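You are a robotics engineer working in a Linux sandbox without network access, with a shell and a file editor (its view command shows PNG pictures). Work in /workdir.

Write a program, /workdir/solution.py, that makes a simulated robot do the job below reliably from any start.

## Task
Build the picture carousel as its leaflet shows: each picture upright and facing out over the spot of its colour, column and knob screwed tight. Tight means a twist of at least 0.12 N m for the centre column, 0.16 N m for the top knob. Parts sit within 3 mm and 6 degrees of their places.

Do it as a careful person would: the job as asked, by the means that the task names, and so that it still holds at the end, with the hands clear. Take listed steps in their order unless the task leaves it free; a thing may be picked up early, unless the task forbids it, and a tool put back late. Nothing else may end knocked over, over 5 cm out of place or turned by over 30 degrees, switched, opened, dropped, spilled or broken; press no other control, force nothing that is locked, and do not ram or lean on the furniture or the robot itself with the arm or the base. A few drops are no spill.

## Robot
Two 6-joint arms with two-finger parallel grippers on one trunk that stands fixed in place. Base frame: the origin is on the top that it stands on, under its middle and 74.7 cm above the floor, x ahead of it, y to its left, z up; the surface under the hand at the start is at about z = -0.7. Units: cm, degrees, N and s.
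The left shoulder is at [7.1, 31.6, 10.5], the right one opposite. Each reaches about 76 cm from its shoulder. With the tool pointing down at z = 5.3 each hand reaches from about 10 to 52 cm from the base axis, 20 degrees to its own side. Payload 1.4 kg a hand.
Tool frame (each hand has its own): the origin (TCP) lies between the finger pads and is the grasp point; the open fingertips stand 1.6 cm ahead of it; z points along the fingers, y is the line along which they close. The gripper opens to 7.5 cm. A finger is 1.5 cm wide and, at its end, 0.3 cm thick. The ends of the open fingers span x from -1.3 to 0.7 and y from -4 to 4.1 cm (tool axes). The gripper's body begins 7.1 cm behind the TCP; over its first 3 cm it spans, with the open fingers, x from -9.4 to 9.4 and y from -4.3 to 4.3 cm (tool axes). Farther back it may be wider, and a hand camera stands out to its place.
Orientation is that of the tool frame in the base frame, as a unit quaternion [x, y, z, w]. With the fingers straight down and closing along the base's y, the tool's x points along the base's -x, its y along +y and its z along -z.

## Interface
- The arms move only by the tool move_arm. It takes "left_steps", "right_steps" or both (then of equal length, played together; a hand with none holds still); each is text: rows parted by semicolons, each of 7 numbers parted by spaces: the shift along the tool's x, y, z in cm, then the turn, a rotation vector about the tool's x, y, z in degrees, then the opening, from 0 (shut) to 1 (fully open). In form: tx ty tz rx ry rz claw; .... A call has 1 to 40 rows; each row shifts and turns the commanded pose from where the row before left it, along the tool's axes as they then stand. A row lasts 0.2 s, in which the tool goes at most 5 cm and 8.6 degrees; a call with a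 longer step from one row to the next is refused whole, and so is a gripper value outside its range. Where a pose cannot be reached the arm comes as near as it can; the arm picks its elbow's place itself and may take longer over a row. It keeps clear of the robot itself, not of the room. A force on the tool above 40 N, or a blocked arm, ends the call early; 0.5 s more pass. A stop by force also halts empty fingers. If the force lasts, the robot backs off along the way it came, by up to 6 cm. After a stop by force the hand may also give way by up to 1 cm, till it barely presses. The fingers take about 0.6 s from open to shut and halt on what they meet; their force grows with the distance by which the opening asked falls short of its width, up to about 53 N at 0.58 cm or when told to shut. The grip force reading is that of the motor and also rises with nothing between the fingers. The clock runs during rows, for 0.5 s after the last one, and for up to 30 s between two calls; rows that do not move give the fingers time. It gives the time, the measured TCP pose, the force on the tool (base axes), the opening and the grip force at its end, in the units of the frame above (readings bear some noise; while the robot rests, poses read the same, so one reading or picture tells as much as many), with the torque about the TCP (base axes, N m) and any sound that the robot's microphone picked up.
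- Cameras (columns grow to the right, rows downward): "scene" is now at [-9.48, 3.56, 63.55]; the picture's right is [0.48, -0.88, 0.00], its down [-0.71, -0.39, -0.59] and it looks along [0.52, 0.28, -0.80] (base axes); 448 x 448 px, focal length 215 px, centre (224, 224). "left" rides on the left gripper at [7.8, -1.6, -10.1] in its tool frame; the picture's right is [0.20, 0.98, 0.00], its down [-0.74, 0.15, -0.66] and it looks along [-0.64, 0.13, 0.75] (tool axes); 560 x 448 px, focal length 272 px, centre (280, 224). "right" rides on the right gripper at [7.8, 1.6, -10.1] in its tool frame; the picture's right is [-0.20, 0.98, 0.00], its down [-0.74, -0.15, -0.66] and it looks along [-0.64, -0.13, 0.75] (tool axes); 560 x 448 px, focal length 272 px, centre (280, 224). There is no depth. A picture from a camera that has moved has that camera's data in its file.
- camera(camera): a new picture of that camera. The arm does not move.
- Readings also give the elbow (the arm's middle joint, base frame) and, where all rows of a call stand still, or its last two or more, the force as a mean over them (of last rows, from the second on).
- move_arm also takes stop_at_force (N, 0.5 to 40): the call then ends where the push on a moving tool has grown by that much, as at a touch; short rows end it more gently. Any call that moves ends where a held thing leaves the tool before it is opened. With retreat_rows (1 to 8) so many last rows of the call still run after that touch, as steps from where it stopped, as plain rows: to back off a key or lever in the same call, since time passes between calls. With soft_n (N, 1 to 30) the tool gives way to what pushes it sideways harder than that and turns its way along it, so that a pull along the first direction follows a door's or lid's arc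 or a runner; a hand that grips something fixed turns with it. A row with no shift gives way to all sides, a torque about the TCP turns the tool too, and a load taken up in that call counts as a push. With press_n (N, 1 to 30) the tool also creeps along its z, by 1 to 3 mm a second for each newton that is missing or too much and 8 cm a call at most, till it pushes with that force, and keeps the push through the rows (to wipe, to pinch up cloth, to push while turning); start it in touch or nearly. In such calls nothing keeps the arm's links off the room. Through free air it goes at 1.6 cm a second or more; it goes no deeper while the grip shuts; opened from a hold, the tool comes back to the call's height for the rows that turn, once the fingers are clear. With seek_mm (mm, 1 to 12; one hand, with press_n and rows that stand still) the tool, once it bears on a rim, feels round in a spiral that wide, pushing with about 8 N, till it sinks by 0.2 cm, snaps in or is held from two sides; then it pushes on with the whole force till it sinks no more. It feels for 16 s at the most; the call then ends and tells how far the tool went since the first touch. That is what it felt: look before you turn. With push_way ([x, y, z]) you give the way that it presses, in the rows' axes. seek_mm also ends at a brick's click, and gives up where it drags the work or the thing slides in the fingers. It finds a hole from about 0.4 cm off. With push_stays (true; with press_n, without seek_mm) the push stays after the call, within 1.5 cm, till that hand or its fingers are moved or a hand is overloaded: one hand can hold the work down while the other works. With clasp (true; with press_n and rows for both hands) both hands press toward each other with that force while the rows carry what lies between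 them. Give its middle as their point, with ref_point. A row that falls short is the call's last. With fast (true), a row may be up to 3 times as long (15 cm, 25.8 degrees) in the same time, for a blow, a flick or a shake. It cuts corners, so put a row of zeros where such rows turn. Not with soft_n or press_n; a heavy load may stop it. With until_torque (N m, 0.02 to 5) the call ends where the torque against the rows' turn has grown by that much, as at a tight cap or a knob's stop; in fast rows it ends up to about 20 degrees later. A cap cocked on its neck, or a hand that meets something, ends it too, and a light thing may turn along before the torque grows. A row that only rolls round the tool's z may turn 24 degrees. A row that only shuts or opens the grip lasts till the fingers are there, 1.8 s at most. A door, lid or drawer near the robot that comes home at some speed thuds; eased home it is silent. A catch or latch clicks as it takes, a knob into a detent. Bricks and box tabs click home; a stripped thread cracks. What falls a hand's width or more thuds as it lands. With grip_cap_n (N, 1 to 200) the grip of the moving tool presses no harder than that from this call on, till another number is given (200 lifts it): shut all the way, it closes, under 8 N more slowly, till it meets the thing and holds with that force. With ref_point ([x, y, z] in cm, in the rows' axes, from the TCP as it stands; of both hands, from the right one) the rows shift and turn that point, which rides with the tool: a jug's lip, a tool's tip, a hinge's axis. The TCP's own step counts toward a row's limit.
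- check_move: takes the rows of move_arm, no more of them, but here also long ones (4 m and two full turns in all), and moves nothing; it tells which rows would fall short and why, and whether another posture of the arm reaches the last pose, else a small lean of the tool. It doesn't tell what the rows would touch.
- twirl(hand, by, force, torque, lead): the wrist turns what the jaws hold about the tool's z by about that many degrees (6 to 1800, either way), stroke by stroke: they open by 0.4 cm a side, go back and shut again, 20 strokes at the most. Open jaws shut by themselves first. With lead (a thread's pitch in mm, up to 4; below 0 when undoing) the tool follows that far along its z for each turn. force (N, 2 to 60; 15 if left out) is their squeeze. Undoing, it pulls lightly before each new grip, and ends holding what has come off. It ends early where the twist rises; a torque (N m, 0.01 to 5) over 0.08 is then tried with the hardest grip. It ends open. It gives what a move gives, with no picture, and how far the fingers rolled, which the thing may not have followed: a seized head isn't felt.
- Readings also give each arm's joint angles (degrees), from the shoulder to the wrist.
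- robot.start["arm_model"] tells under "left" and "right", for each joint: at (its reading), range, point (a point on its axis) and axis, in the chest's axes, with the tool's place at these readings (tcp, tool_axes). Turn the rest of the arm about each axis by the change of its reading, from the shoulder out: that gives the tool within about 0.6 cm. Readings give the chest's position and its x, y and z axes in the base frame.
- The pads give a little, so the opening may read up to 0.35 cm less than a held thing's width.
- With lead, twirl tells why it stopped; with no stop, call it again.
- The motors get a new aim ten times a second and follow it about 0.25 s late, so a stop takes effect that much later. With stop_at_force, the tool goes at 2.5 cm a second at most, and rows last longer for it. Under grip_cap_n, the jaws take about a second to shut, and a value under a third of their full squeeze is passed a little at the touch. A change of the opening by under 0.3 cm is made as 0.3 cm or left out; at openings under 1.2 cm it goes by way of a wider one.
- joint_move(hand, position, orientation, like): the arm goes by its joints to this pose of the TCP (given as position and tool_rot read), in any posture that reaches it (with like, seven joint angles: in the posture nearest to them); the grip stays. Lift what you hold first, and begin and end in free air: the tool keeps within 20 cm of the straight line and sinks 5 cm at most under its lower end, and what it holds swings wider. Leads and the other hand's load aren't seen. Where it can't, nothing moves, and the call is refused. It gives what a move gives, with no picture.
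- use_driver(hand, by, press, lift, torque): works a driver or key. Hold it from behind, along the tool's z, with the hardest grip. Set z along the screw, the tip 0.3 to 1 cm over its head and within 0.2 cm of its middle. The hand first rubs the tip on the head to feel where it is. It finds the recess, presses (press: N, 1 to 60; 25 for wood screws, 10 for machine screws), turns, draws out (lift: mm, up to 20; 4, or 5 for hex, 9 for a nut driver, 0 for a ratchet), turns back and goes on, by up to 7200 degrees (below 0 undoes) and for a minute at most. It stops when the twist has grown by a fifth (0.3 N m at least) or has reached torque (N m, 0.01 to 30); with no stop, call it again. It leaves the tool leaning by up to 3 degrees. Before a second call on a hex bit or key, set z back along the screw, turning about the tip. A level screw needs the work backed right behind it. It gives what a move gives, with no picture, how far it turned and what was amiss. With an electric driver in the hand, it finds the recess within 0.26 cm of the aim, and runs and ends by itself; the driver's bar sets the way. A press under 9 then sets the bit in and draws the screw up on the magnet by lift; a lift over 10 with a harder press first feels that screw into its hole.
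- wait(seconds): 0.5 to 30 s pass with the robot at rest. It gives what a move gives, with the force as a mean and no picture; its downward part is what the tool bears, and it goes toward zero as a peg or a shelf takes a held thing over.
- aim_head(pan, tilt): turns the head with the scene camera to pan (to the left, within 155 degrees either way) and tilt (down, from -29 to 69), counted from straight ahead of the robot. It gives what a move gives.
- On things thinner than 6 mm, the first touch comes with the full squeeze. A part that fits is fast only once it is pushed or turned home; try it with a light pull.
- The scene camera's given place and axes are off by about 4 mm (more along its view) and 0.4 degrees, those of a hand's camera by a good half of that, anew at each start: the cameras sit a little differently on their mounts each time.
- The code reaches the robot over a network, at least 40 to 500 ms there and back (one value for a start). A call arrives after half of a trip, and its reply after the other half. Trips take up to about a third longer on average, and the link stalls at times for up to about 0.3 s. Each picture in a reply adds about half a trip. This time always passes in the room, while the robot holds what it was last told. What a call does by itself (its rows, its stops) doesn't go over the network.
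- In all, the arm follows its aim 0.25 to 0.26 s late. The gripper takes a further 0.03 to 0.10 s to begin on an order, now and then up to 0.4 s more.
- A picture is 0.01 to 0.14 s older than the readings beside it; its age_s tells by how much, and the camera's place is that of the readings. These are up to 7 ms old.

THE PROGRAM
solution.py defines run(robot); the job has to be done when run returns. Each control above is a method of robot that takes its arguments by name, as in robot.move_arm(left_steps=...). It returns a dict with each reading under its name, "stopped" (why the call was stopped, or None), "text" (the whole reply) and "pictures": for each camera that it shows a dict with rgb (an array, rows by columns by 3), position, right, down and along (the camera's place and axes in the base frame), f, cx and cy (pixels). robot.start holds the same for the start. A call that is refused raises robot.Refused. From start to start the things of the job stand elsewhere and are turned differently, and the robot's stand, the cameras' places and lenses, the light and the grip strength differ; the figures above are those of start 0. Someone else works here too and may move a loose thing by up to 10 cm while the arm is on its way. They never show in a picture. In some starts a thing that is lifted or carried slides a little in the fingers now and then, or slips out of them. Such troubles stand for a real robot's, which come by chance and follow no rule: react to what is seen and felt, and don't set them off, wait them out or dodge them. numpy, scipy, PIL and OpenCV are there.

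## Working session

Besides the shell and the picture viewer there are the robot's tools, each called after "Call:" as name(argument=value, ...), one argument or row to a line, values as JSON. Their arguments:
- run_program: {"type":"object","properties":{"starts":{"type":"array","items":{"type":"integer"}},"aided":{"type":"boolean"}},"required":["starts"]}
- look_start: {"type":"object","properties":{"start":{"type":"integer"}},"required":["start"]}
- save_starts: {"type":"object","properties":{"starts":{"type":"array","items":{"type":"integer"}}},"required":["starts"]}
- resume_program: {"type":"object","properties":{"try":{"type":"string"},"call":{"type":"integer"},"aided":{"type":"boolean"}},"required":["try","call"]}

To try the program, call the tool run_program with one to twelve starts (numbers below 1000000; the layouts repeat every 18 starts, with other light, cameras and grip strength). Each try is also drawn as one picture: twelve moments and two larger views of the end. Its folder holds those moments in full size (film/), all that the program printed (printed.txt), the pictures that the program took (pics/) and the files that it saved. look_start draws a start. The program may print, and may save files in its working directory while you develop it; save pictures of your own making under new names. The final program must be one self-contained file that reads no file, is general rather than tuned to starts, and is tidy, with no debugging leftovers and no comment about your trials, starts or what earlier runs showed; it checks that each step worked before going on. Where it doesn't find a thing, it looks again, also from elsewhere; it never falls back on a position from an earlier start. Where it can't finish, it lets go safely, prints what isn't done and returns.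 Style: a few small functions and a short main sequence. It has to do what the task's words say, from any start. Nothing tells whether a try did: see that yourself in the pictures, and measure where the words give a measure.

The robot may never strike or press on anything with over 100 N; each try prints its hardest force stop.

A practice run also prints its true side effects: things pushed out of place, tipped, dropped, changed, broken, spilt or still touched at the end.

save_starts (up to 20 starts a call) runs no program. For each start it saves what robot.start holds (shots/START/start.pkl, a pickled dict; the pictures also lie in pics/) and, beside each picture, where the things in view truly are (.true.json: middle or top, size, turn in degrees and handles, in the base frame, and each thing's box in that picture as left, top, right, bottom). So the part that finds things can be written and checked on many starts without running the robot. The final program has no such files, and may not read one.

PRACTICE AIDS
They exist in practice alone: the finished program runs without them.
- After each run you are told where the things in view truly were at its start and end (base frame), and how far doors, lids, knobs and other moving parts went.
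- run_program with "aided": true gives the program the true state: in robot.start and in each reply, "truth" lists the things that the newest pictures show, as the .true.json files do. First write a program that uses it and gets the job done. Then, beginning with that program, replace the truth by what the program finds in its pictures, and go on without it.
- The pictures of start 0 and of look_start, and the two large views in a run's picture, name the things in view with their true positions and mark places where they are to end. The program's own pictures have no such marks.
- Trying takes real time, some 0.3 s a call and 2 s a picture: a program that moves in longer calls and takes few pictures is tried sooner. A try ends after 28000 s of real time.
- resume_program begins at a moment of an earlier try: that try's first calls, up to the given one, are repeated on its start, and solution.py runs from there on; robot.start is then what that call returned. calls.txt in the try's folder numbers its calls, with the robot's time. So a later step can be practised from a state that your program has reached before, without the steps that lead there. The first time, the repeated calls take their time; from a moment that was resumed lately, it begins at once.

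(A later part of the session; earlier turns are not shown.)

```bash
cd /workdir; wc src/*.py; cat src/a_math.py src/b_shape.py src/c_parts.py
```

```text
  128   633  4518 src/a_math.py
   53   251  2091 src/b_shape.py
   35   351  2469 src/c_parts.py
  236  1413 11942 src/d_see.py
  171  1144  9452 src/e_arm.py
  305  1954 16210 src/f_cell.py
  262  1755 13156 src/g_hand.py
  371  1892 15888 src/h_job.py
 1561  9393 75726 total
"""Builds the picture carousel with two arms.

All parts are known shapes whose edges are fitted in the pictures. One Kalman filter holds their
poses together with the errors of the arms and cameras. Lengths are in cm, angles in degrees, and
z = 0 is the table top.
"""
from contextlib import suppress
from itertools import islice

import cv2
import numpy as np
from numpy.linalg import inv, norm
from scipy.optimize import linear_sum_assignment
from scipy.spatial import ConvexHull
from scipy.spatial.transform import Rotation


class Trouble(Exception):
    """A step did not work out."""
    part = None


class Missing(Trouble):
    def __init__(self, part):
        super().__init__(f"the {part.name} is not where it was")
        self.part = part


# ---------------------------------------------------------------- poses

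def rot(axis, degrees):
    angle = np.radians(degrees)
    i, j = {"x": (1, 2), "y": (2, 0), "z": (0, 1)}[axis]
    pose = np.zeros(np.shape(angle) + (4, 4)) + np.eye(4)
    pose[..., i, i] = pose[..., j, j] = np.cos(angle)
    pose[..., j, i], pose[..., i, j] = np.sin(angle), -np.sin(angle)
    return pose


def shift(x=0.0, y=0.0, z=0.0):
    place = np.stack(np.broadcast_arrays(x, y, z), -1)
    pose = np.zeros(place.shape[:-1] + (4, 4)) + np.eye(4)
    pose[..., :3, 3] = place
    return pose


def to_pose(twist):
    pose = shift(*twist[:3])
    pose[:3, :3] = Rotation.from_rotvec(twist[3:], degrees=True).as_matrix()
    return pose


def to_twist(pose):
    return np.r_[pose[:3, 3], Rotation.from_matrix(pose[:3, :3]).as_rotvec(degrees=True)]


def adjoint(pose):
    """Carries a small twist from the frame at `pose` to the frame that `pose` is given in."""
    turn = pose[:3, :3]
    return np.block([[turn, np.radians(np.cross(pose[:3, 3], turn.T).T)], [np.zeros((3, 3)), turn]])


def apply(pose, points):
    return points @ np.swapaxes(pose[..., :3, :3], -1, -2) + pose[..., None, :3, 3]


def yaw_of(pose):
    return np.degrees(np.arctan2(pose[..., 1, 0], pose[..., 0, 0]))


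def tilt_of(pose):
    return np.degrees(np.arccos(np.clip(pose[..., 2, 2], -1, 1)))


def wrap(angle, period=360):
    return (angle + period / 2) % period - period / 2


def unit(vectors):
    return vectors / (norm(vectors, axis=-1, keepdims=True) + 1e-12)


# ---------------------------------------------------------------- arm kinematics, from the arm's own base

TOOL = shift(16.63, 0, -4.4) @ rot("y", 90)
LINK_MASSES = [(0, (0, 0, 0)), (1.4, (0, 0, 13)), (1.0, (12, 0, 5)), (0.45, (5, 0, 2)), (0.4, (1, 0, 0)), (0.7, (6, 0, -4))]


def links(side, q):
    """The frame and the axis of each joint."""
    chain = [((0, 0, 10.5), "z", -side, 0), ((2, 0, 0), "y", 1, 0), ((0, 0, 26.4), "y", 1, 90),
             ((24.5, 0, 6), "y", 1, 0), ((7.4, 0, 0), "z", side, 90), ((0, 0, 0), "x", -side, 0)]
    frame, result = np.eye(4), []
    for j, (offset, axis, sign, zero) in enumerate(chain):
        frame = frame @ shift(*offset) @ rot(axis, sign * (q[..., j] - zero))
        result.append((frame, sign * frame[..., :3, "xyz".index(axis)]))
    return result


def forward(side, q):
    return links(side, q)[-1][0] @ TOOL


def inverse(side, pose):
    """Joint angles for a tool pose; where it is out of reach the elbow comes out straight."""
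    wrist = pose @ inv(TOOL)
    x, y, z = np.moveaxis(wrist[..., :3, 3], -1, 0)
    heading = np.arctan2(y, x)
    turn = rot("z", -np.degrees(heading)) @ wrist
    pitch = np.arctan2(-turn[..., 2, 0], turn[..., 0, 0])
    out, up = np.hypot(x, y) - 2 - 7.4 * np.cos(pitch), z - 10.5 + 7.4 * np.sin(pitch)
    upper, fore = 26.4, np.hypot(24.5, 6)
    bend = np.arccos(np.clip((out ** 2 + up ** 2 - upper ** 2 - fore ** 2) / (2 * upper * fore), -1, 1))
    shoulder = np.arctan2(out, up) - np.arctan2(fore * np.sin(bend), upper + fore * np.cos(bend))
    elbow = bend + np.arctan2(6, 24.5)
    swing = np.pi / 2 + side * np.arcsin(np.clip(turn[..., 1, 0], -1, 1))
    roll = side * np.arctan2(turn[..., 1, 2], turn[..., 1, 1])
    return np.degrees(np.stack([-side * heading, shoulder, elbow, pitch + np.pi / 2 - shoulder - elbow, swing, roll], -1))


def gravity_torques(side, q):
    mass, moment, torques = 0, 0, []
    for (frame, axis), (kilos, centre) in zip(links(side, q)[::-1], LINK_MASSES[::-1]):
        mass, moment = mass + kilos, moment + kilos * (frame @ [*centre, 1])[..., :3]
        torques.append((np.cross(moment - mass * frame[..., :3, 3], [0, 0, -0.0981]) * axis).sum(-1))
    return np.stack(torques[::-1], -1)


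# ---------------------------------------------------------------- shapes

def ring(count, radius, phase=0.0, centre=(0, 0)):
    angle = np.radians(phase + np.arange(count) * 360 / count)
    return np.c_[np.cos(angle), np.sin(angle)] * radius + centre


def oblong(length, width):
    return np.array([[1, 1], [-1, 1], [-1, -1], [1, -1]]) * [length / 2, width / 2]


def at_height(outline, z):
    return np.c_[outline, np.full(len(outline), z)]


def solid(corners):
    """The planes of a convex body, always sixteen of them."""
    planes = ConvexHull(corners).equations
    return np.resize(planes[np.unique(planes.round(4) + 0.0, axis=0, return_index=True)[1]], (16, 4))


class Shape:
    """Convex solids, and samples of their edges: point, direction and the normals of both faces."""

    def __init__(self, period, step=0.5):
        self.period, self.step = period, step
        self.edges, self.solids = np.zeros((0, 4, 3)), np.zeros((0, 16, 4))

    def line(self, a, b, one, other):
        count = max(1, int(norm(b - a) / self.step))
        samples = [[a + (b - a) * (i + 0.7) / (count + 0.4), unit(b - a), one, other] for i in range(count)]
        self.edges = np.concatenate([self.edges, samples])

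    def marks(self, outlines, z):
        for outline in outlines:
            corners = at_height(outline, z)
            for a, b in zip(corners, np.roll(corners, -1, 0)):
                self.line(a, b, UP, UP)
        return self

    def prism(self, outline, bottom, top):
        corners, rise = at_height(outline, bottom), UP * (top - bottom)
        normals = unit(np.cross(np.roll(corners, -1, 0) - corners, UP))
        for a, b, normal, before in zip(corners, np.roll(corners, -1, 0), normals, np.roll(normals, 1, 0)):
            self.line(a, b, normal, -UP)
            self.line(a + rise, b + rise, normal, UP)
            self.line(a, a + rise, normal, before)
        coarse = corners[::-(-len(corners) // 14)]
        self.solids = np.concatenate([self.solids, [solid(np.r_[coarse, coarse + rise])]])
        return self


UP = np.array([0.0, 0.0, 1.0])
COLOURS = {"red": 0, "yellow": 50, "green": 125, "blue": 220, "orange": 25, "purple": 278}  # hues, in the spots' order
SOCKETS, SPOTS, POCKETS = ring(6, 6.61), ring(6, 6.57, 30), ring(3, 4.2)

FOOT = Shape(120).prism(ring(48, 5.99), 0, 2.0).prism(ring(10, 0.4), 2.0, 2.9).marks([ring(14, 0.77, 0, c) for c in POCKETS], 2.0)
GLIDE = Shape(0).prism(ring(14, 0.7), 0.08, 1.02)
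TURNTABLE = (Shape(60).prism(ring(6, 8.3), 0, 1.75).prism(ring(24, 1.39), 1.75, 3.5).prism(ring(10, 0.33), 3.5, 4.45)
             .marks([ring(3, 0.92, 180 + 60 * k, c) for k, c in enumerate(SOCKETS)] + [ring(10, 0.53, 0, c) for c in SPOTS], 1.75))
COLUMN = Shape(45, 0.4).prism(ring(8, 1.2, 22.5), 0, 6.95).prism(ring(10, 0.38), 6.95, 10.32)
POST = Shape(120).prism(ring(6, 1.097, 30), 1.02, 9.68).prism(ring(10, 0.13), 9.68, 10.33)
for face in at_height(ring(3, 1), 0):
    for lip in (0.95 * face + 0.19 * np.cross(UP, face), 0.95 * face - 0.19 * np.cross(UP, face)):
        POST.line(lip + 1.3 * UP, lip + 9 * UP, face, face)
PICTURE = Shape(360).prism(oblong(5.6, 0.3), 0, 8.6)  # it faces along its -y
ROOF = (Shape(60).prism(ring(6, 8.3), 0, 0.6).prism(ring(24, 1.48), 0.6, 1.8)
        .marks([ring(10, 0.39, 0, c) for c in SOCKETS], 0.6).marks([ring(10, 0.42)], 1.8))
COLLAR = Shape(0).prism(ring(20, 1.1), 0, 0.9).marks([ring(10, 0.45)], 0.9)
KNOB = Shape(0).prism(ring(24, 1.28), 0, 1.85)
POST_RACK = Shape(180, 0.8).prism(oblong(10, 15), 0, 1.6)
PICTURE_RACK = Shape(180, 0.8).prism(oblong(16, 17), 0, 1.6)
TRAY = Shape(180, 0.8).marks([np.concatenate([ring(12, 1.1, 90 * k, c)[:4] for k, c in enumerate(oblong(6.4, 19.7))])], 0.85)
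TRAY.solids = Shape(0).prism(oblong(8.4, 21.7), 0, 0.4).solids
LEAFLET = Shape(360, 1.0).prism(oblong(0.4, 42), 0.3, 30)

OPEN_FINGERS = Shape(0, 0.2)  # their outline, in the tool's frame
for mirror in ([1, 1, 1], [1, -1, 1]):
    corners = np.array([(0.63, 5.89, -4.3), (0.67, 4.53, -1.17), (0.68, 4.03, 1.54), (0.68, 3.75, 1.54), (-0.55, 3.8, 1.62),
                        (-3.93, 3.64, -3.63)]) * mirror
    for a, b in zip(corners, corners[1:]):
        OPEN_FINGERS.line(a, b, -UP, -UP)
FINGER = np.array([solid([(x, y, z) for z, xs, ys in sections for x in xs for y in ys]) for sections in (
    [(1.7, (-0.6, 0.8), (-0.08, 0.4)), (-1.3, (-2.7, 0.9), (0.0, 0.85))],
    [(-1.3, (-2.7, 0.9), (0.0, 0.9)), (-7.0, (-8.5, 1.3), (0.2, 3.3))])])
PALM = np.array([solid([(x, y, z) for x in (-9.4, 0.6) for y in (-6, 6) for z in (-6.3, -25)])])
```

```bash
cd /workdir; cat src/d_see.py src/e_arm.py
```

```text
# ---------------------------------------------------------------- what is believed

class Belief:
    """A Kalman filter over the errors of everything that has signed up with it."""

    def __init__(self):
        self.covariance, self.owners = np.zeros((0, 0)), []

    def sign_up(self, owner, count):
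        size = len(self.covariance)
        self.covariance = np.pad(self.covariance, (0, count))
        self.owners.append(owner)
        return np.arange(size, size + count)

    def forget(self, index, doubt):
        self.covariance[index, :] = self.covariance[:, index] = 0
        self.loosen(index, doubt)

    def loosen(self, index, doubt):
        self.covariance[index, index] += np.square(doubt)

    def update(self, offset, information, jacobian, spread):
        cross = self.covariance @ jacobian.T
        step = cross @ np.linalg.solve(spread, offset)
        shrink = cross @ information @ inv(np.eye(len(offset)) + spread @ information) @ cross.T
        self.covariance -= (shrink + shrink.T) / 2
        for owner in self.owners:
            owner.correct(step[owner.index])


class Frame:
    """An uncertain pose on another frame, on an arm or, without a parent, on the table."""

    def __init__(self, belief, parent, local, doubt):
        self.belief, self.index = belief, belief.sign_up(self, 6)
        self.put(parent, local, doubt)

    def put(self, parent, local, doubt):
        self.parent, self.local = parent, local
        self.belief.forget(self.index, doubt)

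    def loosen(self, doubt):
        self.belief.loosen(self.index, doubt)

    def correct(self, step):
        self.local = self.local @ to_pose(step)

    def pose(self):
        return self.parent.pose() @ self.local if self.parent else self.local

    def jacobian(self):
        jacobian = self.parent.jacobian() if self.parent else np.zeros((6, len(self.belief.covariance)))
        jacobian[:, self.index] = adjoint(self.pose())
        return jacobian


class Part(Frame):
    def __init__(self, belief, name, shape, parent, local, doubt):
        super().__init__(belief, parent, local, doubt)
        self.name, self.shape, self.origin = name, shape, None

    def family(self):
        """This part and all that rests on it."""
        return [self] + [part for child in self.belief.owners if child.parent is self for part in child.family()]

    def solids(self):
        return self.shape.solids @ inv(self.pose())


# ---------------------------------------------------------------- seeing

def moved(pose, edges):
    edges = edges @ pose[:3, :3].T
    edges[:, 0] += pose[:3, 3]
    return edges


def hidden(points, eye, solids):
    """Which points have a solid between themselves and the eye."""
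    near = solids[..., :3] @ points.T + solids[..., 3:] + 0.03
    far = (solids[..., :3] @ eye + solids[..., 3])[..., None]
    crossing = near / (near - far + 1e-12)
    enter = np.where(near > far, crossing, 0).max(1, initial=0)
    leave = np.where(near > far, 1, crossing).min(1, initial=1)
    return (enter < leave).any(0)


def sample(image, pixels):
    return cv2.remap(image, pixels.astype(np.float32), None, cv2.INTER_LINEAR)


class View:
    """One picture, in which parts are found by their edges."""

    def __init__(self, picture, camera, covered):
        self.camera, self.covered, self.rgb = camera, covered, picture["rgb"]
        self.focal, self.centre = picture["f"], np.array([picture["cx"], picture["cy"]]) - 0.5
        smooth = cv2.GaussianBlur(self.rgb.astype(np.float32), (0, 0), 0.6)
        dx, dy = cv2.Scharr(smooth, -1, 1, 0) / 32, cv2.Scharr(smooth, -1, 0, 1) / 32
        grain = 1.5 + 1.5 * np.median(norm(np.hypot(dx, dy), axis=2))
        self.dx, self.dy = dx / grain, dy / grain
        self.evidence = np.array([self.edges_across(angle) for angle in np.arange(8) * np.pi / 8])

    def edges_across(self, angle):
        across = norm(self.dx * float(np.cos(angle)) + self.dy * float(np.sin(angle)), axis=2)
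        along = norm(self.dy * float(np.cos(angle)) - self.dx * float(np.sin(angle)), axis=2)
        strength = np.maximum(across - 1.5 * along, 0) ** 2
        evidence = cv2.GaussianBlur(cv2.dilate(strength / (strength + 1), np.ones((3, 3))), (0, 0), 1.3)
        return np.pad(evidence[1:-1, 1:-1], 1, constant_values=0.2)

    def project(self, points):
        return points[..., :2] / np.maximum(points[..., 2:], 0.5) * self.focal + self.centre

    def trace(self, pose, edges):
        """Pixels of the edge samples, and the directions across them, for a pose before the camera."""
        pixels = self.project(apply(pose, edges[:, 0]))
        along = self.project(apply(pose, edges[:, 0] + 0.01 * edges[:, 1])) - pixels
        return pixels, along[..., ::-1] * [-1, 1]

    def shows(self, points):
        camera = self.camera.pose()
        pixels = self.project(apply(inv(camera), points))
        inside = ((pixels > 4) & (pixels < np.array(self.rgb.shape[1::-1]) - 5)).all(1)
        inside[inside] = ~self.covered(points[inside], self.camera)
        return inside

    def visible_edges(self, part):
        if part.shape is OPEN_FINGERS:
            return part.shape.edges
        edges = np.concatenate([moved(member.pose(), member.shape.edges) for member in part.family()])
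        sight = unit(self.camera.pose()[:3, 3] - edges[:, 0])
        facing = (edges[:, 2:] * sight[:, None]).sum(2) > 0
        bend = (edges[:, 2] * edges[:, 3]).sum(1)
        edges = edges[np.where((bend > 0.8) & (bend < 0.9999), facing[:, 0] != facing[:, 1], facing.any(1))]
        return moved(inv(part.pose()), edges[self.shows(edges[:, 0])])

    def motion(self, pose, edges):
        """How far each sample moves across its edge, in pixels, for a small twist of the part."""
        points, across = apply(pose, edges[:, 0]), unit(self.trace(pose, edges)[1])
        slope = np.c_[across, -(across * points[:, :2]).sum(1) / points[:, 2]] * self.focal / points[:, 2:] @ pose[:3, :3]
        return np.c_[slope, np.radians(np.cross(edges[:, 0], slope))]

    def rate(self, pose, edges, twists):
        poses = shift(*twists[:, :3].T)
        poses[:, :3, :3] = Rotation.from_rotvec(twists[:, 3:], degrees=True).as_matrix()
        pixels, across = self.trace(pose @ poses, edges)
        column, row = np.moveaxis((pixels + 0.5).astype(int).clip(0, np.array(self.rgb.shape[1::-1]) - 1), -1, 0)
        sector = (np.arctan2(across[..., 1], across[..., 0]) * (8 / np.pi) + 8.5).astype(int) % 8
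        return self.evidence[sector, row, column].mean(1)

    def search(self, pose, edges, spread):
        """The twist within the doubt that puts most samples near an edge of the picture."""
        random, root = np.random.default_rng(0), np.linalg.cholesky(spread)
        edges = edges[random.permutation(len(edges))[:110]]
        _, sizes, axes = np.linalg.svd(self.motion(pose, edges) @ root / np.sqrt(len(edges)), full_matrices=False)
        count = int(np.clip(12 * np.prod(np.maximum(1, 1.2 * sizes)), 100, 60000))
        draws = np.r_[np.zeros((1, 6)), random.normal(size=(count, 6)) * np.minimum(1.3, 2 * sizes)]
        for pixels in (2.5, 1.5, 0.8, 0):
            twists = draws @ axes @ root.T
            scores = np.concatenate([self.rate(pose, edges, chunk) for chunk in np.array_split(twists, len(twists) // 2000 + 1)])
            order = np.argsort(0.003 * (draws ** 2).sum(1) - scores)[:3 + count // 300]
            near = np.repeat(draws[order], 25, 0)
            draws = np.r_[draws[order], near + random.normal(size=near.shape) * np.minimum(pixels / (sizes + 1e-9), np.minimum(0.6, sizes))]
        return twists[order[0]]

    def snap(self, pixels, across, span):
        """Distance from each pixel to the best edge across it, and how clear that edge is."""
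        steps = np.arange(-span - 1, span + 1.1, 0.5)
        line = pixels[:, None] + across[:, None] * steps[:, None]
        dx, dy, (nx, ny) = sample(self.dx, line), sample(self.dy, line), across.T[:, :, None, None]
        strength, askew = norm(dx * nx + dy * ny, axis=2), norm(dy * nx - dx * ny, axis=2)
        inner = strength[:, 2:-2]
        clear = (inner >= strength[:, 1:-3]) * (inner > strength[:, 3:-1]) * (inner > 1.5 * askew[:, 2:-2]) * inner ** 2 / (inner ** 2 + 1)
        best = (clear * inner / (inner + 2) * np.exp(-(steps[2:-2] / span) ** 2)).argmax(1)
        rows = np.arange(len(pixels))
        before, peak, after = strength[rows, best], strength[rows, best + 2], strength[rows, best + 4]
        between = np.clip(0.5 * (before - after) / np.minimum(before - 2 * peak + after, -1e-3), -0.6, 0.6)
        return steps[best + 2] + between, clear[rows, best]

    def refine(self, pose, edges, spread, twist):
        """Pulls the samples onto edges. Gives the share that fits, the twist and its information."""
        for span in (4, 3, 2, 2, 1.5):
            trial = pose @ to_pose(twist)
            pixels, across = self.trace(trial, edges)
            gaps, clear = self.snap(pixels, unit(across), span)
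            slopes, step = self.motion(trial, edges), np.zeros(6)
            for _ in range(3):
                weights = clear / (1 + ((gaps - slopes @ step) * 3 / span) ** 2)
                information = slopes.T * weights @ slopes / 0.6 ** 2
                step = np.linalg.solve(information + inv(spread), slopes.T * weights @ gaps / 0.6 ** 2 - inv(spread) @ twist)
            twist = to_twist(to_pose(twist) @ to_pose(step))
        return (clear * np.exp(-(gaps - slopes @ step) ** 2 / 1.5)).mean(), twist, information

    def match(self, part):
        """The share of the part's visible edges that is found, and the measurement that they give."""
        edges = self.visible_edges(part)
        if len(edges) < 8:
            return 0.0, None
        pose = inv(self.camera.pose()) @ part.pose()
        jacobian = adjoint(inv(part.pose())) @ (part.jacobian() - self.camera.jacobian())
        spread = jacobian @ part.belief.covariance @ jacobian.T + np.diag([0.015] * 3 + [0.1] * 3) ** 2
        sight = inv(pose)[:3, 3] - edges[:, 0].mean(0)
        spread[:3, :3] += np.outer(sight, sight) * (0.15 * norm(sight) / self.focal / (0.2 + norm(edges[:, 0, :2].std(0)))) ** 2
        fits = [self.refine(pose, edges, spread, twist) for twist in (np.zeros(6), self.search(pose, edges, spread))]
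        share, twist, information = max(fits, key=lambda fit: fit[0] - 0.004 * fit[1] @ inv(spread) @ fit[1])
        return share, (twist, information, jacobian, spread)

    def fit(self, part, least=0.4):
        """Fits the part, and learns from it if at least that share of its edges is found."""
        share, measurement = self.match(part)
        if share >= least:
            part.belief.update(*measurement)
        return share >= least

    def pixels(self, points):
        return self.project(apply(inv(self.camera.pose()), points))

    def hue(self, points):
        """The hue at those of the points that are in view; not a number if none is."""
        points = points[self.shows(points)]
        if not len(points):
            return np.nan
        red, green, blue = np.median(sample(self.rgb, self.pixels(points)[None])[0], 0)
        return np.degrees(np.arctan2(np.sqrt(3) * (green - blue), 2 * red - green - blue))

    def likeness(self, paint, points, size):
        """How well the colour in a patch of that size around each point fits the paint."""
        image = self.rgb.astype(np.float32) + 4
        pale = image.min(2)
        red, green, blue = np.moveaxis(np.log(image / image[pale >= np.percentile(pale, 97)].mean(0)), 2, 0)
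        tone = np.dstack([red - green, blue - green, (red + green + blue) / 3])
        fits = np.exp(-0.5 * (((tone - paint[0]) / paint[1]) ** 2).sum(2)).astype(np.float32)
        blur = size * self.focal / np.median(norm(points - self.camera.pose()[:3, 3], axis=1))
        return sample(cv2.GaussianBlur(fits, (0, 0), blur), self.pixels(points)[None])[0]


# ---------------------------------------------------------------- arms

MOUNTS = {"left": [7.785, -1.565, -10.08, -34.40, -27.93, 74.70], "right": [7.875, 1.667, -10.0, -29.58, -36.23, 96.79]}
LOWEST = np.array([-140, -60, 26, -84, 10, -113])
HIGHEST = np.array([165, 112, 150, 85, 170, 113])
STICTION = np.array([0.5, 1.05, 0.9, 1.0, 0.7, 0.75])
SCATTER = np.array([0.15, 0.25, 0.28, 0.28, 0.13, 0.13])
BACKLASH = np.array([0.22, 0.05, 0.02, 0.05, 0.08, 0.07])
WOBBLE = [0.07, 0.06, 0.06, 0.1, 0.08, 0.1]
DRIFT = [0.04, 0.08, 0.08, 0.1, 0.05, 0.05]
STIFFNESS = np.radians([80, 80, 80, 10, 10, 10])  # N m per degree
FULL_GAP = 7.5
SHOULDER = np.array([0, 1.0, 0, 0, 0, 0])
FINGER_BALLS = np.array([(0.35, 1.3, 0.25), (-0.3, 1.3, 0.25), (0.35, 0.4, 0.35), (-1, 0.4, 0.35), (0.3, -1, 0.5), (-0.9, -1, 0.5),
                         (-2, -1, 0.5), (0.2, -2.6, 0.8), (-1.5, -2.6, 0.8), (-3.2, -2.6, 0.8), (0, -4.5, 1.2), (-2.5, -4.5, 1.2),
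                         (-5, -4.6, 1.2), (0, -6, 1.5), (-3, -6, 1.5), (-6, -6, 1.5), (-8.6, -6.4, 1.5)])  # x, z, radius
HAND_BALLS = np.array([(x, y, -8.2, 2) for x in (-7.6, -4.4, -1.2) for y in (-3, 0, 3)]
                      + [(-4.4, 0, -11, 3.5), (-4.4, 0, -16.6, 4.5), (1, 0, -11.3, 1.6), (4.5, 0, -11.2, 1.9)])


class Arm:
    """One arm: where it is told to be (aim), where it reads (q), and how the truth differs from that."""
    parent = None

    def __init__(self, robot, belief, name):
        self.robot, self.belief, self.name, self.side = robot, belief, name, 1 if name == "left" else -1
        self.base = Frame(belief, None, shift(6, 30 * self.side) @ rot("y", -0.9), [1.3, 0.3, 0.6, 0.3, 0.4, 0.2])
        self.camera = Frame(belief, self, to_pose(MOUNTS[name]), [0.16, 0.16, 0.3, 0.22, 0.22, 0.22])
        self.fingers = Part(belief, "fingers", OPEN_FINGERS, self, np.eye(4), np.zeros(6))
        self.flange = Frame(belief, None, np.eye(4), [0.15, 0.1, 0.2, 0, 0, 0])
        self.grip = Frame(belief, self, np.eye(4), np.zeros(6))
        self.offsets, self.sag, self.wobble = np.zeros(6), np.array([0, 0.05, 0.06, 0.5, 0.7, 0.5]), np.zeros(6)
        self.index = belief.sign_up(self, 18)
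        belief.forget(self.index, [0.3, 0.6, 1.2, 3.5, 0.6, 3.5] + [0, 0.03, 0.08, 0.3, 0.4, 0.4] + WOBBLE)
        self.read(robot.start)
        self.aim, self.opening, self.in_step, self.held = self.q, FULL_GAP, False, None
        self.lag = 0.8 * STICTION

    def read(self, reply):
        pose = shift(*reply[self.name + "_position"])
        pose[:3, :3] = Rotation.from_quat(reply[self.name + "_tool_rot"]).as_matrix()
        self.read_pose(pose)
        self.reply, self.gap = reply, reply[self.name + "_finger_gap"]

    def read_pose(self, pose):
        self.q = inverse(self.side, shift(-6, -30 * self.side) @ pose)

    def correct(self, step):
        self.offsets, self.sag, self.wobble = np.array([self.offsets, self.sag, self.wobble]) + step.reshape(3, 6)

    def errors(self, q):
        play = BACKLASH * np.clip((self.aim - self.q) / 0.4, -1, 1)
        return self.offsets + self.sag * gravity_torques(self.side, q) + self.wobble - play

    def pose(self, q=None):
        """The true pose of the tool, now or at other joint readings."""
        q = self.q if q is None else q
        return self.base.pose() @ forward(self.side, q + self.errors(q)) @ self.flange.local

    def solve(self, pose):
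        """The joint readings at which the tool truly has this pose."""
        q = inverse(self.side, inv(self.base.pose()) @ pose @ inv(self.flange.local))
        return q - self.errors(q - self.offsets)

    def jacobian(self):
        twists, jacobian = self.joint_twists(self.q, np.zeros(3)), self.base.jacobian()
        jacobian[:, self.index] = np.c_[twists, twists * gravity_torques(self.side, self.q), twists]
        jacobian[:, self.flange.index] = adjoint(self.pose())
        return jacobian

    def solids(self):
        """The gripper, as it hides things from its camera."""
        half = self.gap / 2
        places = [shift(0, half), shift(0, -half) @ np.diag([1, -1, 1, 1])]
        return np.concatenate([PALM] + [FINGER @ inv(place) for place in places]) @ inv(self.pose())

    def hand_balls(self, q, gap):
        """Centres and radii of balls that cover the hand."""
        x, z, radius = FINGER_BALLS.T
        fingers = [np.c_[x, side * (gap / 2 + radius), z, radius] for side in (-1, 1)]
        balls = np.concatenate(fingers + [HAND_BALLS, [(8.4, -1.6 * self.side, -11, 2.2)]])
        return apply(self.pose(q), balls[:, :3]), balls[:, 3]

    def limb_balls(self, q):
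        """The same for the base, the upper arm (seven balls together), the forearm and the wrist."""
        frames = [self.base.pose() @ frame for frame, _ in links(self.side, q)]
        places = {0: [(0, 0, -7), (0, 0, -2)], 1: [(0, 0, z) for z in (0, 6.5, 13, 19.5, 26)],
                  2: [(x, 0, 6) for x in (2, 8, 14, 19, 24.5)], 3: [(3, 0, 4), (7.4, 0, 5)]}
        return np.concatenate([apply(frames[j], np.array(points)) for j, points in places.items()], -2), np.full(14, 4.6)

    def balls(self):
        return [np.concatenate(both) for both in zip(self.hand_balls(self.q, self.gap), self.limb_balls(self.q))]

    def joint_twists(self, q, point):
        """How each joint moves a point of the tool, and turns the tool, per degree."""
        joints = links(self.side, q + self.errors(q))
        twists = np.array([np.r_[np.radians(np.cross(frame[:3, 3], axis)), axis] for frame, axis in joints]).T
        return adjoint(shift(*-point) @ self.base.pose()) @ twists

    def strain(self, q, point, force, torque=(0, 0, 0)):
        """How far the aim has to lie beyond the soft joints to exert this force and torque at the point."""
        twists = self.joint_twists(q, point)
        return (np.degrees(twists[:3].T) @ force / 100 + twists[3:].T @ torque) / STIFFNESS

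    def picture(self):
        picture = self.robot.camera(camera=self.name)["pictures"][self.name]
        self.read_pose(camera_pose(picture) @ inv(to_pose(MOUNTS[self.name])))
        self.wobble = np.zeros(6)
        self.belief.forget(self.index[12:], WOBBLE)
        return picture

    def rows_to(self, aim, pace):
        """Rows along the straight way of the joints, at this share of the top speed."""
        for count in range(1, 400):
            poses = forward(self.side, np.linspace(self.aim, aim, count + 1))
            steps = np.array([to_twist(step) for step in inv(poses[:-1]) @ poses[1:]])
            if norm(steps[:, :3], axis=1).max() < 4.9 * pace and norm(steps[:, 3:], axis=1).max() < 8.5 * pace:
                break
        self.aim = aim
        return [" ".join(f"{value:.5f}" for value in [*step, self.opening / FULL_GAP]) for step in steps]

    def send(self, aims, pace=1.0):
        """Commands the joints through these aims."""
        rows = [row for aim in aims for row in self.rows_to(np.clip(aim, LOWEST - 2.5, HIGHEST + 2.5), pace)]
        for first in range(0, len(rows), 40):
            with suppress(self.robot.Refused):
                self.read(self.robot.move_arm(**{self.name + "_steps": ";".join(rows[first:first + 40])}, fast=pace > 1))
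                if not self.reply["stopped"] and "out of reach" not in self.reply["text"]:
                    continue
            self.aim, self.in_step = self.q, False
            raise Trouble(f"the {self.name} arm was stopped")

    def get_in_step(self):
        """After a stop or a hard push the robot's own aim is unknown; a move by the joints sets it anew."""
        pose = shift(6, 30 * self.side) @ forward(self.side, self.aim)
        with suppress(self.robot.Refused):
            self.read(self.robot.joint_move(hand=self.name, position=pose[:3, 3].tolist(),
                                            orientation=Rotation.from_matrix(pose[:3, :3]).as_quat().tolist(),
                                            like=np.insert(self.aim, 2, 0).tolist()))
            self.in_step = True

    def move(self, goals, pace=1.0, rest=1):
        """Brings the joint readings through these goals, aiming ahead of them by the joints' friction."""
        aims, last, lead = [], self.q, self.aim - self.q
        for goal in goals:
            lead = np.where(abs(goal - last) > 0.15, 0.8 * STICTION * np.sign(goal - last), np.clip(lead, -STICTION, STICTION))
            aims, last = aims + [goal + lead], goal
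        self.send([self.q + aims[0] - goals[0]] * (pace < 1) + aims + aims[-1:] * rest, pace)

    def steady(self):
        """The aim at which elbow and wrist creep least while other joints move."""
        return np.r_[self.aim[:2], self.q[2:] + [-0.3, 0.2, 0, 0]]

    def trim(self, goal, joints):
        """Sets these joints finely: each takes a run-up and stops behind its aim by as much as it last did."""
        run_up = np.where(joints, np.minimum(goal - 1.0 - np.maximum(STICTION, self.lag), self.aim), self.steady())
        aim = np.where(joints, goal + self.lag, self.steady())
        self.send([run_up, *np.linspace(run_up, aim, 4), aim], 0.25)
        self.lag += 0.5 * joints * (np.clip(aim - self.q, -STICTION, 2.5 * STICTION) - self.lag)

    def open(self, gap):
        self.opening = gap
        self.send([self.aim, self.aim])


def camera_pose(picture):
    pose = shift(*picture["position"])
    pose[:3, :3] = Rotation.from_matrix(np.transpose([picture["right"], picture["down"], picture["along"]])).as_matrix()
    return pose
```

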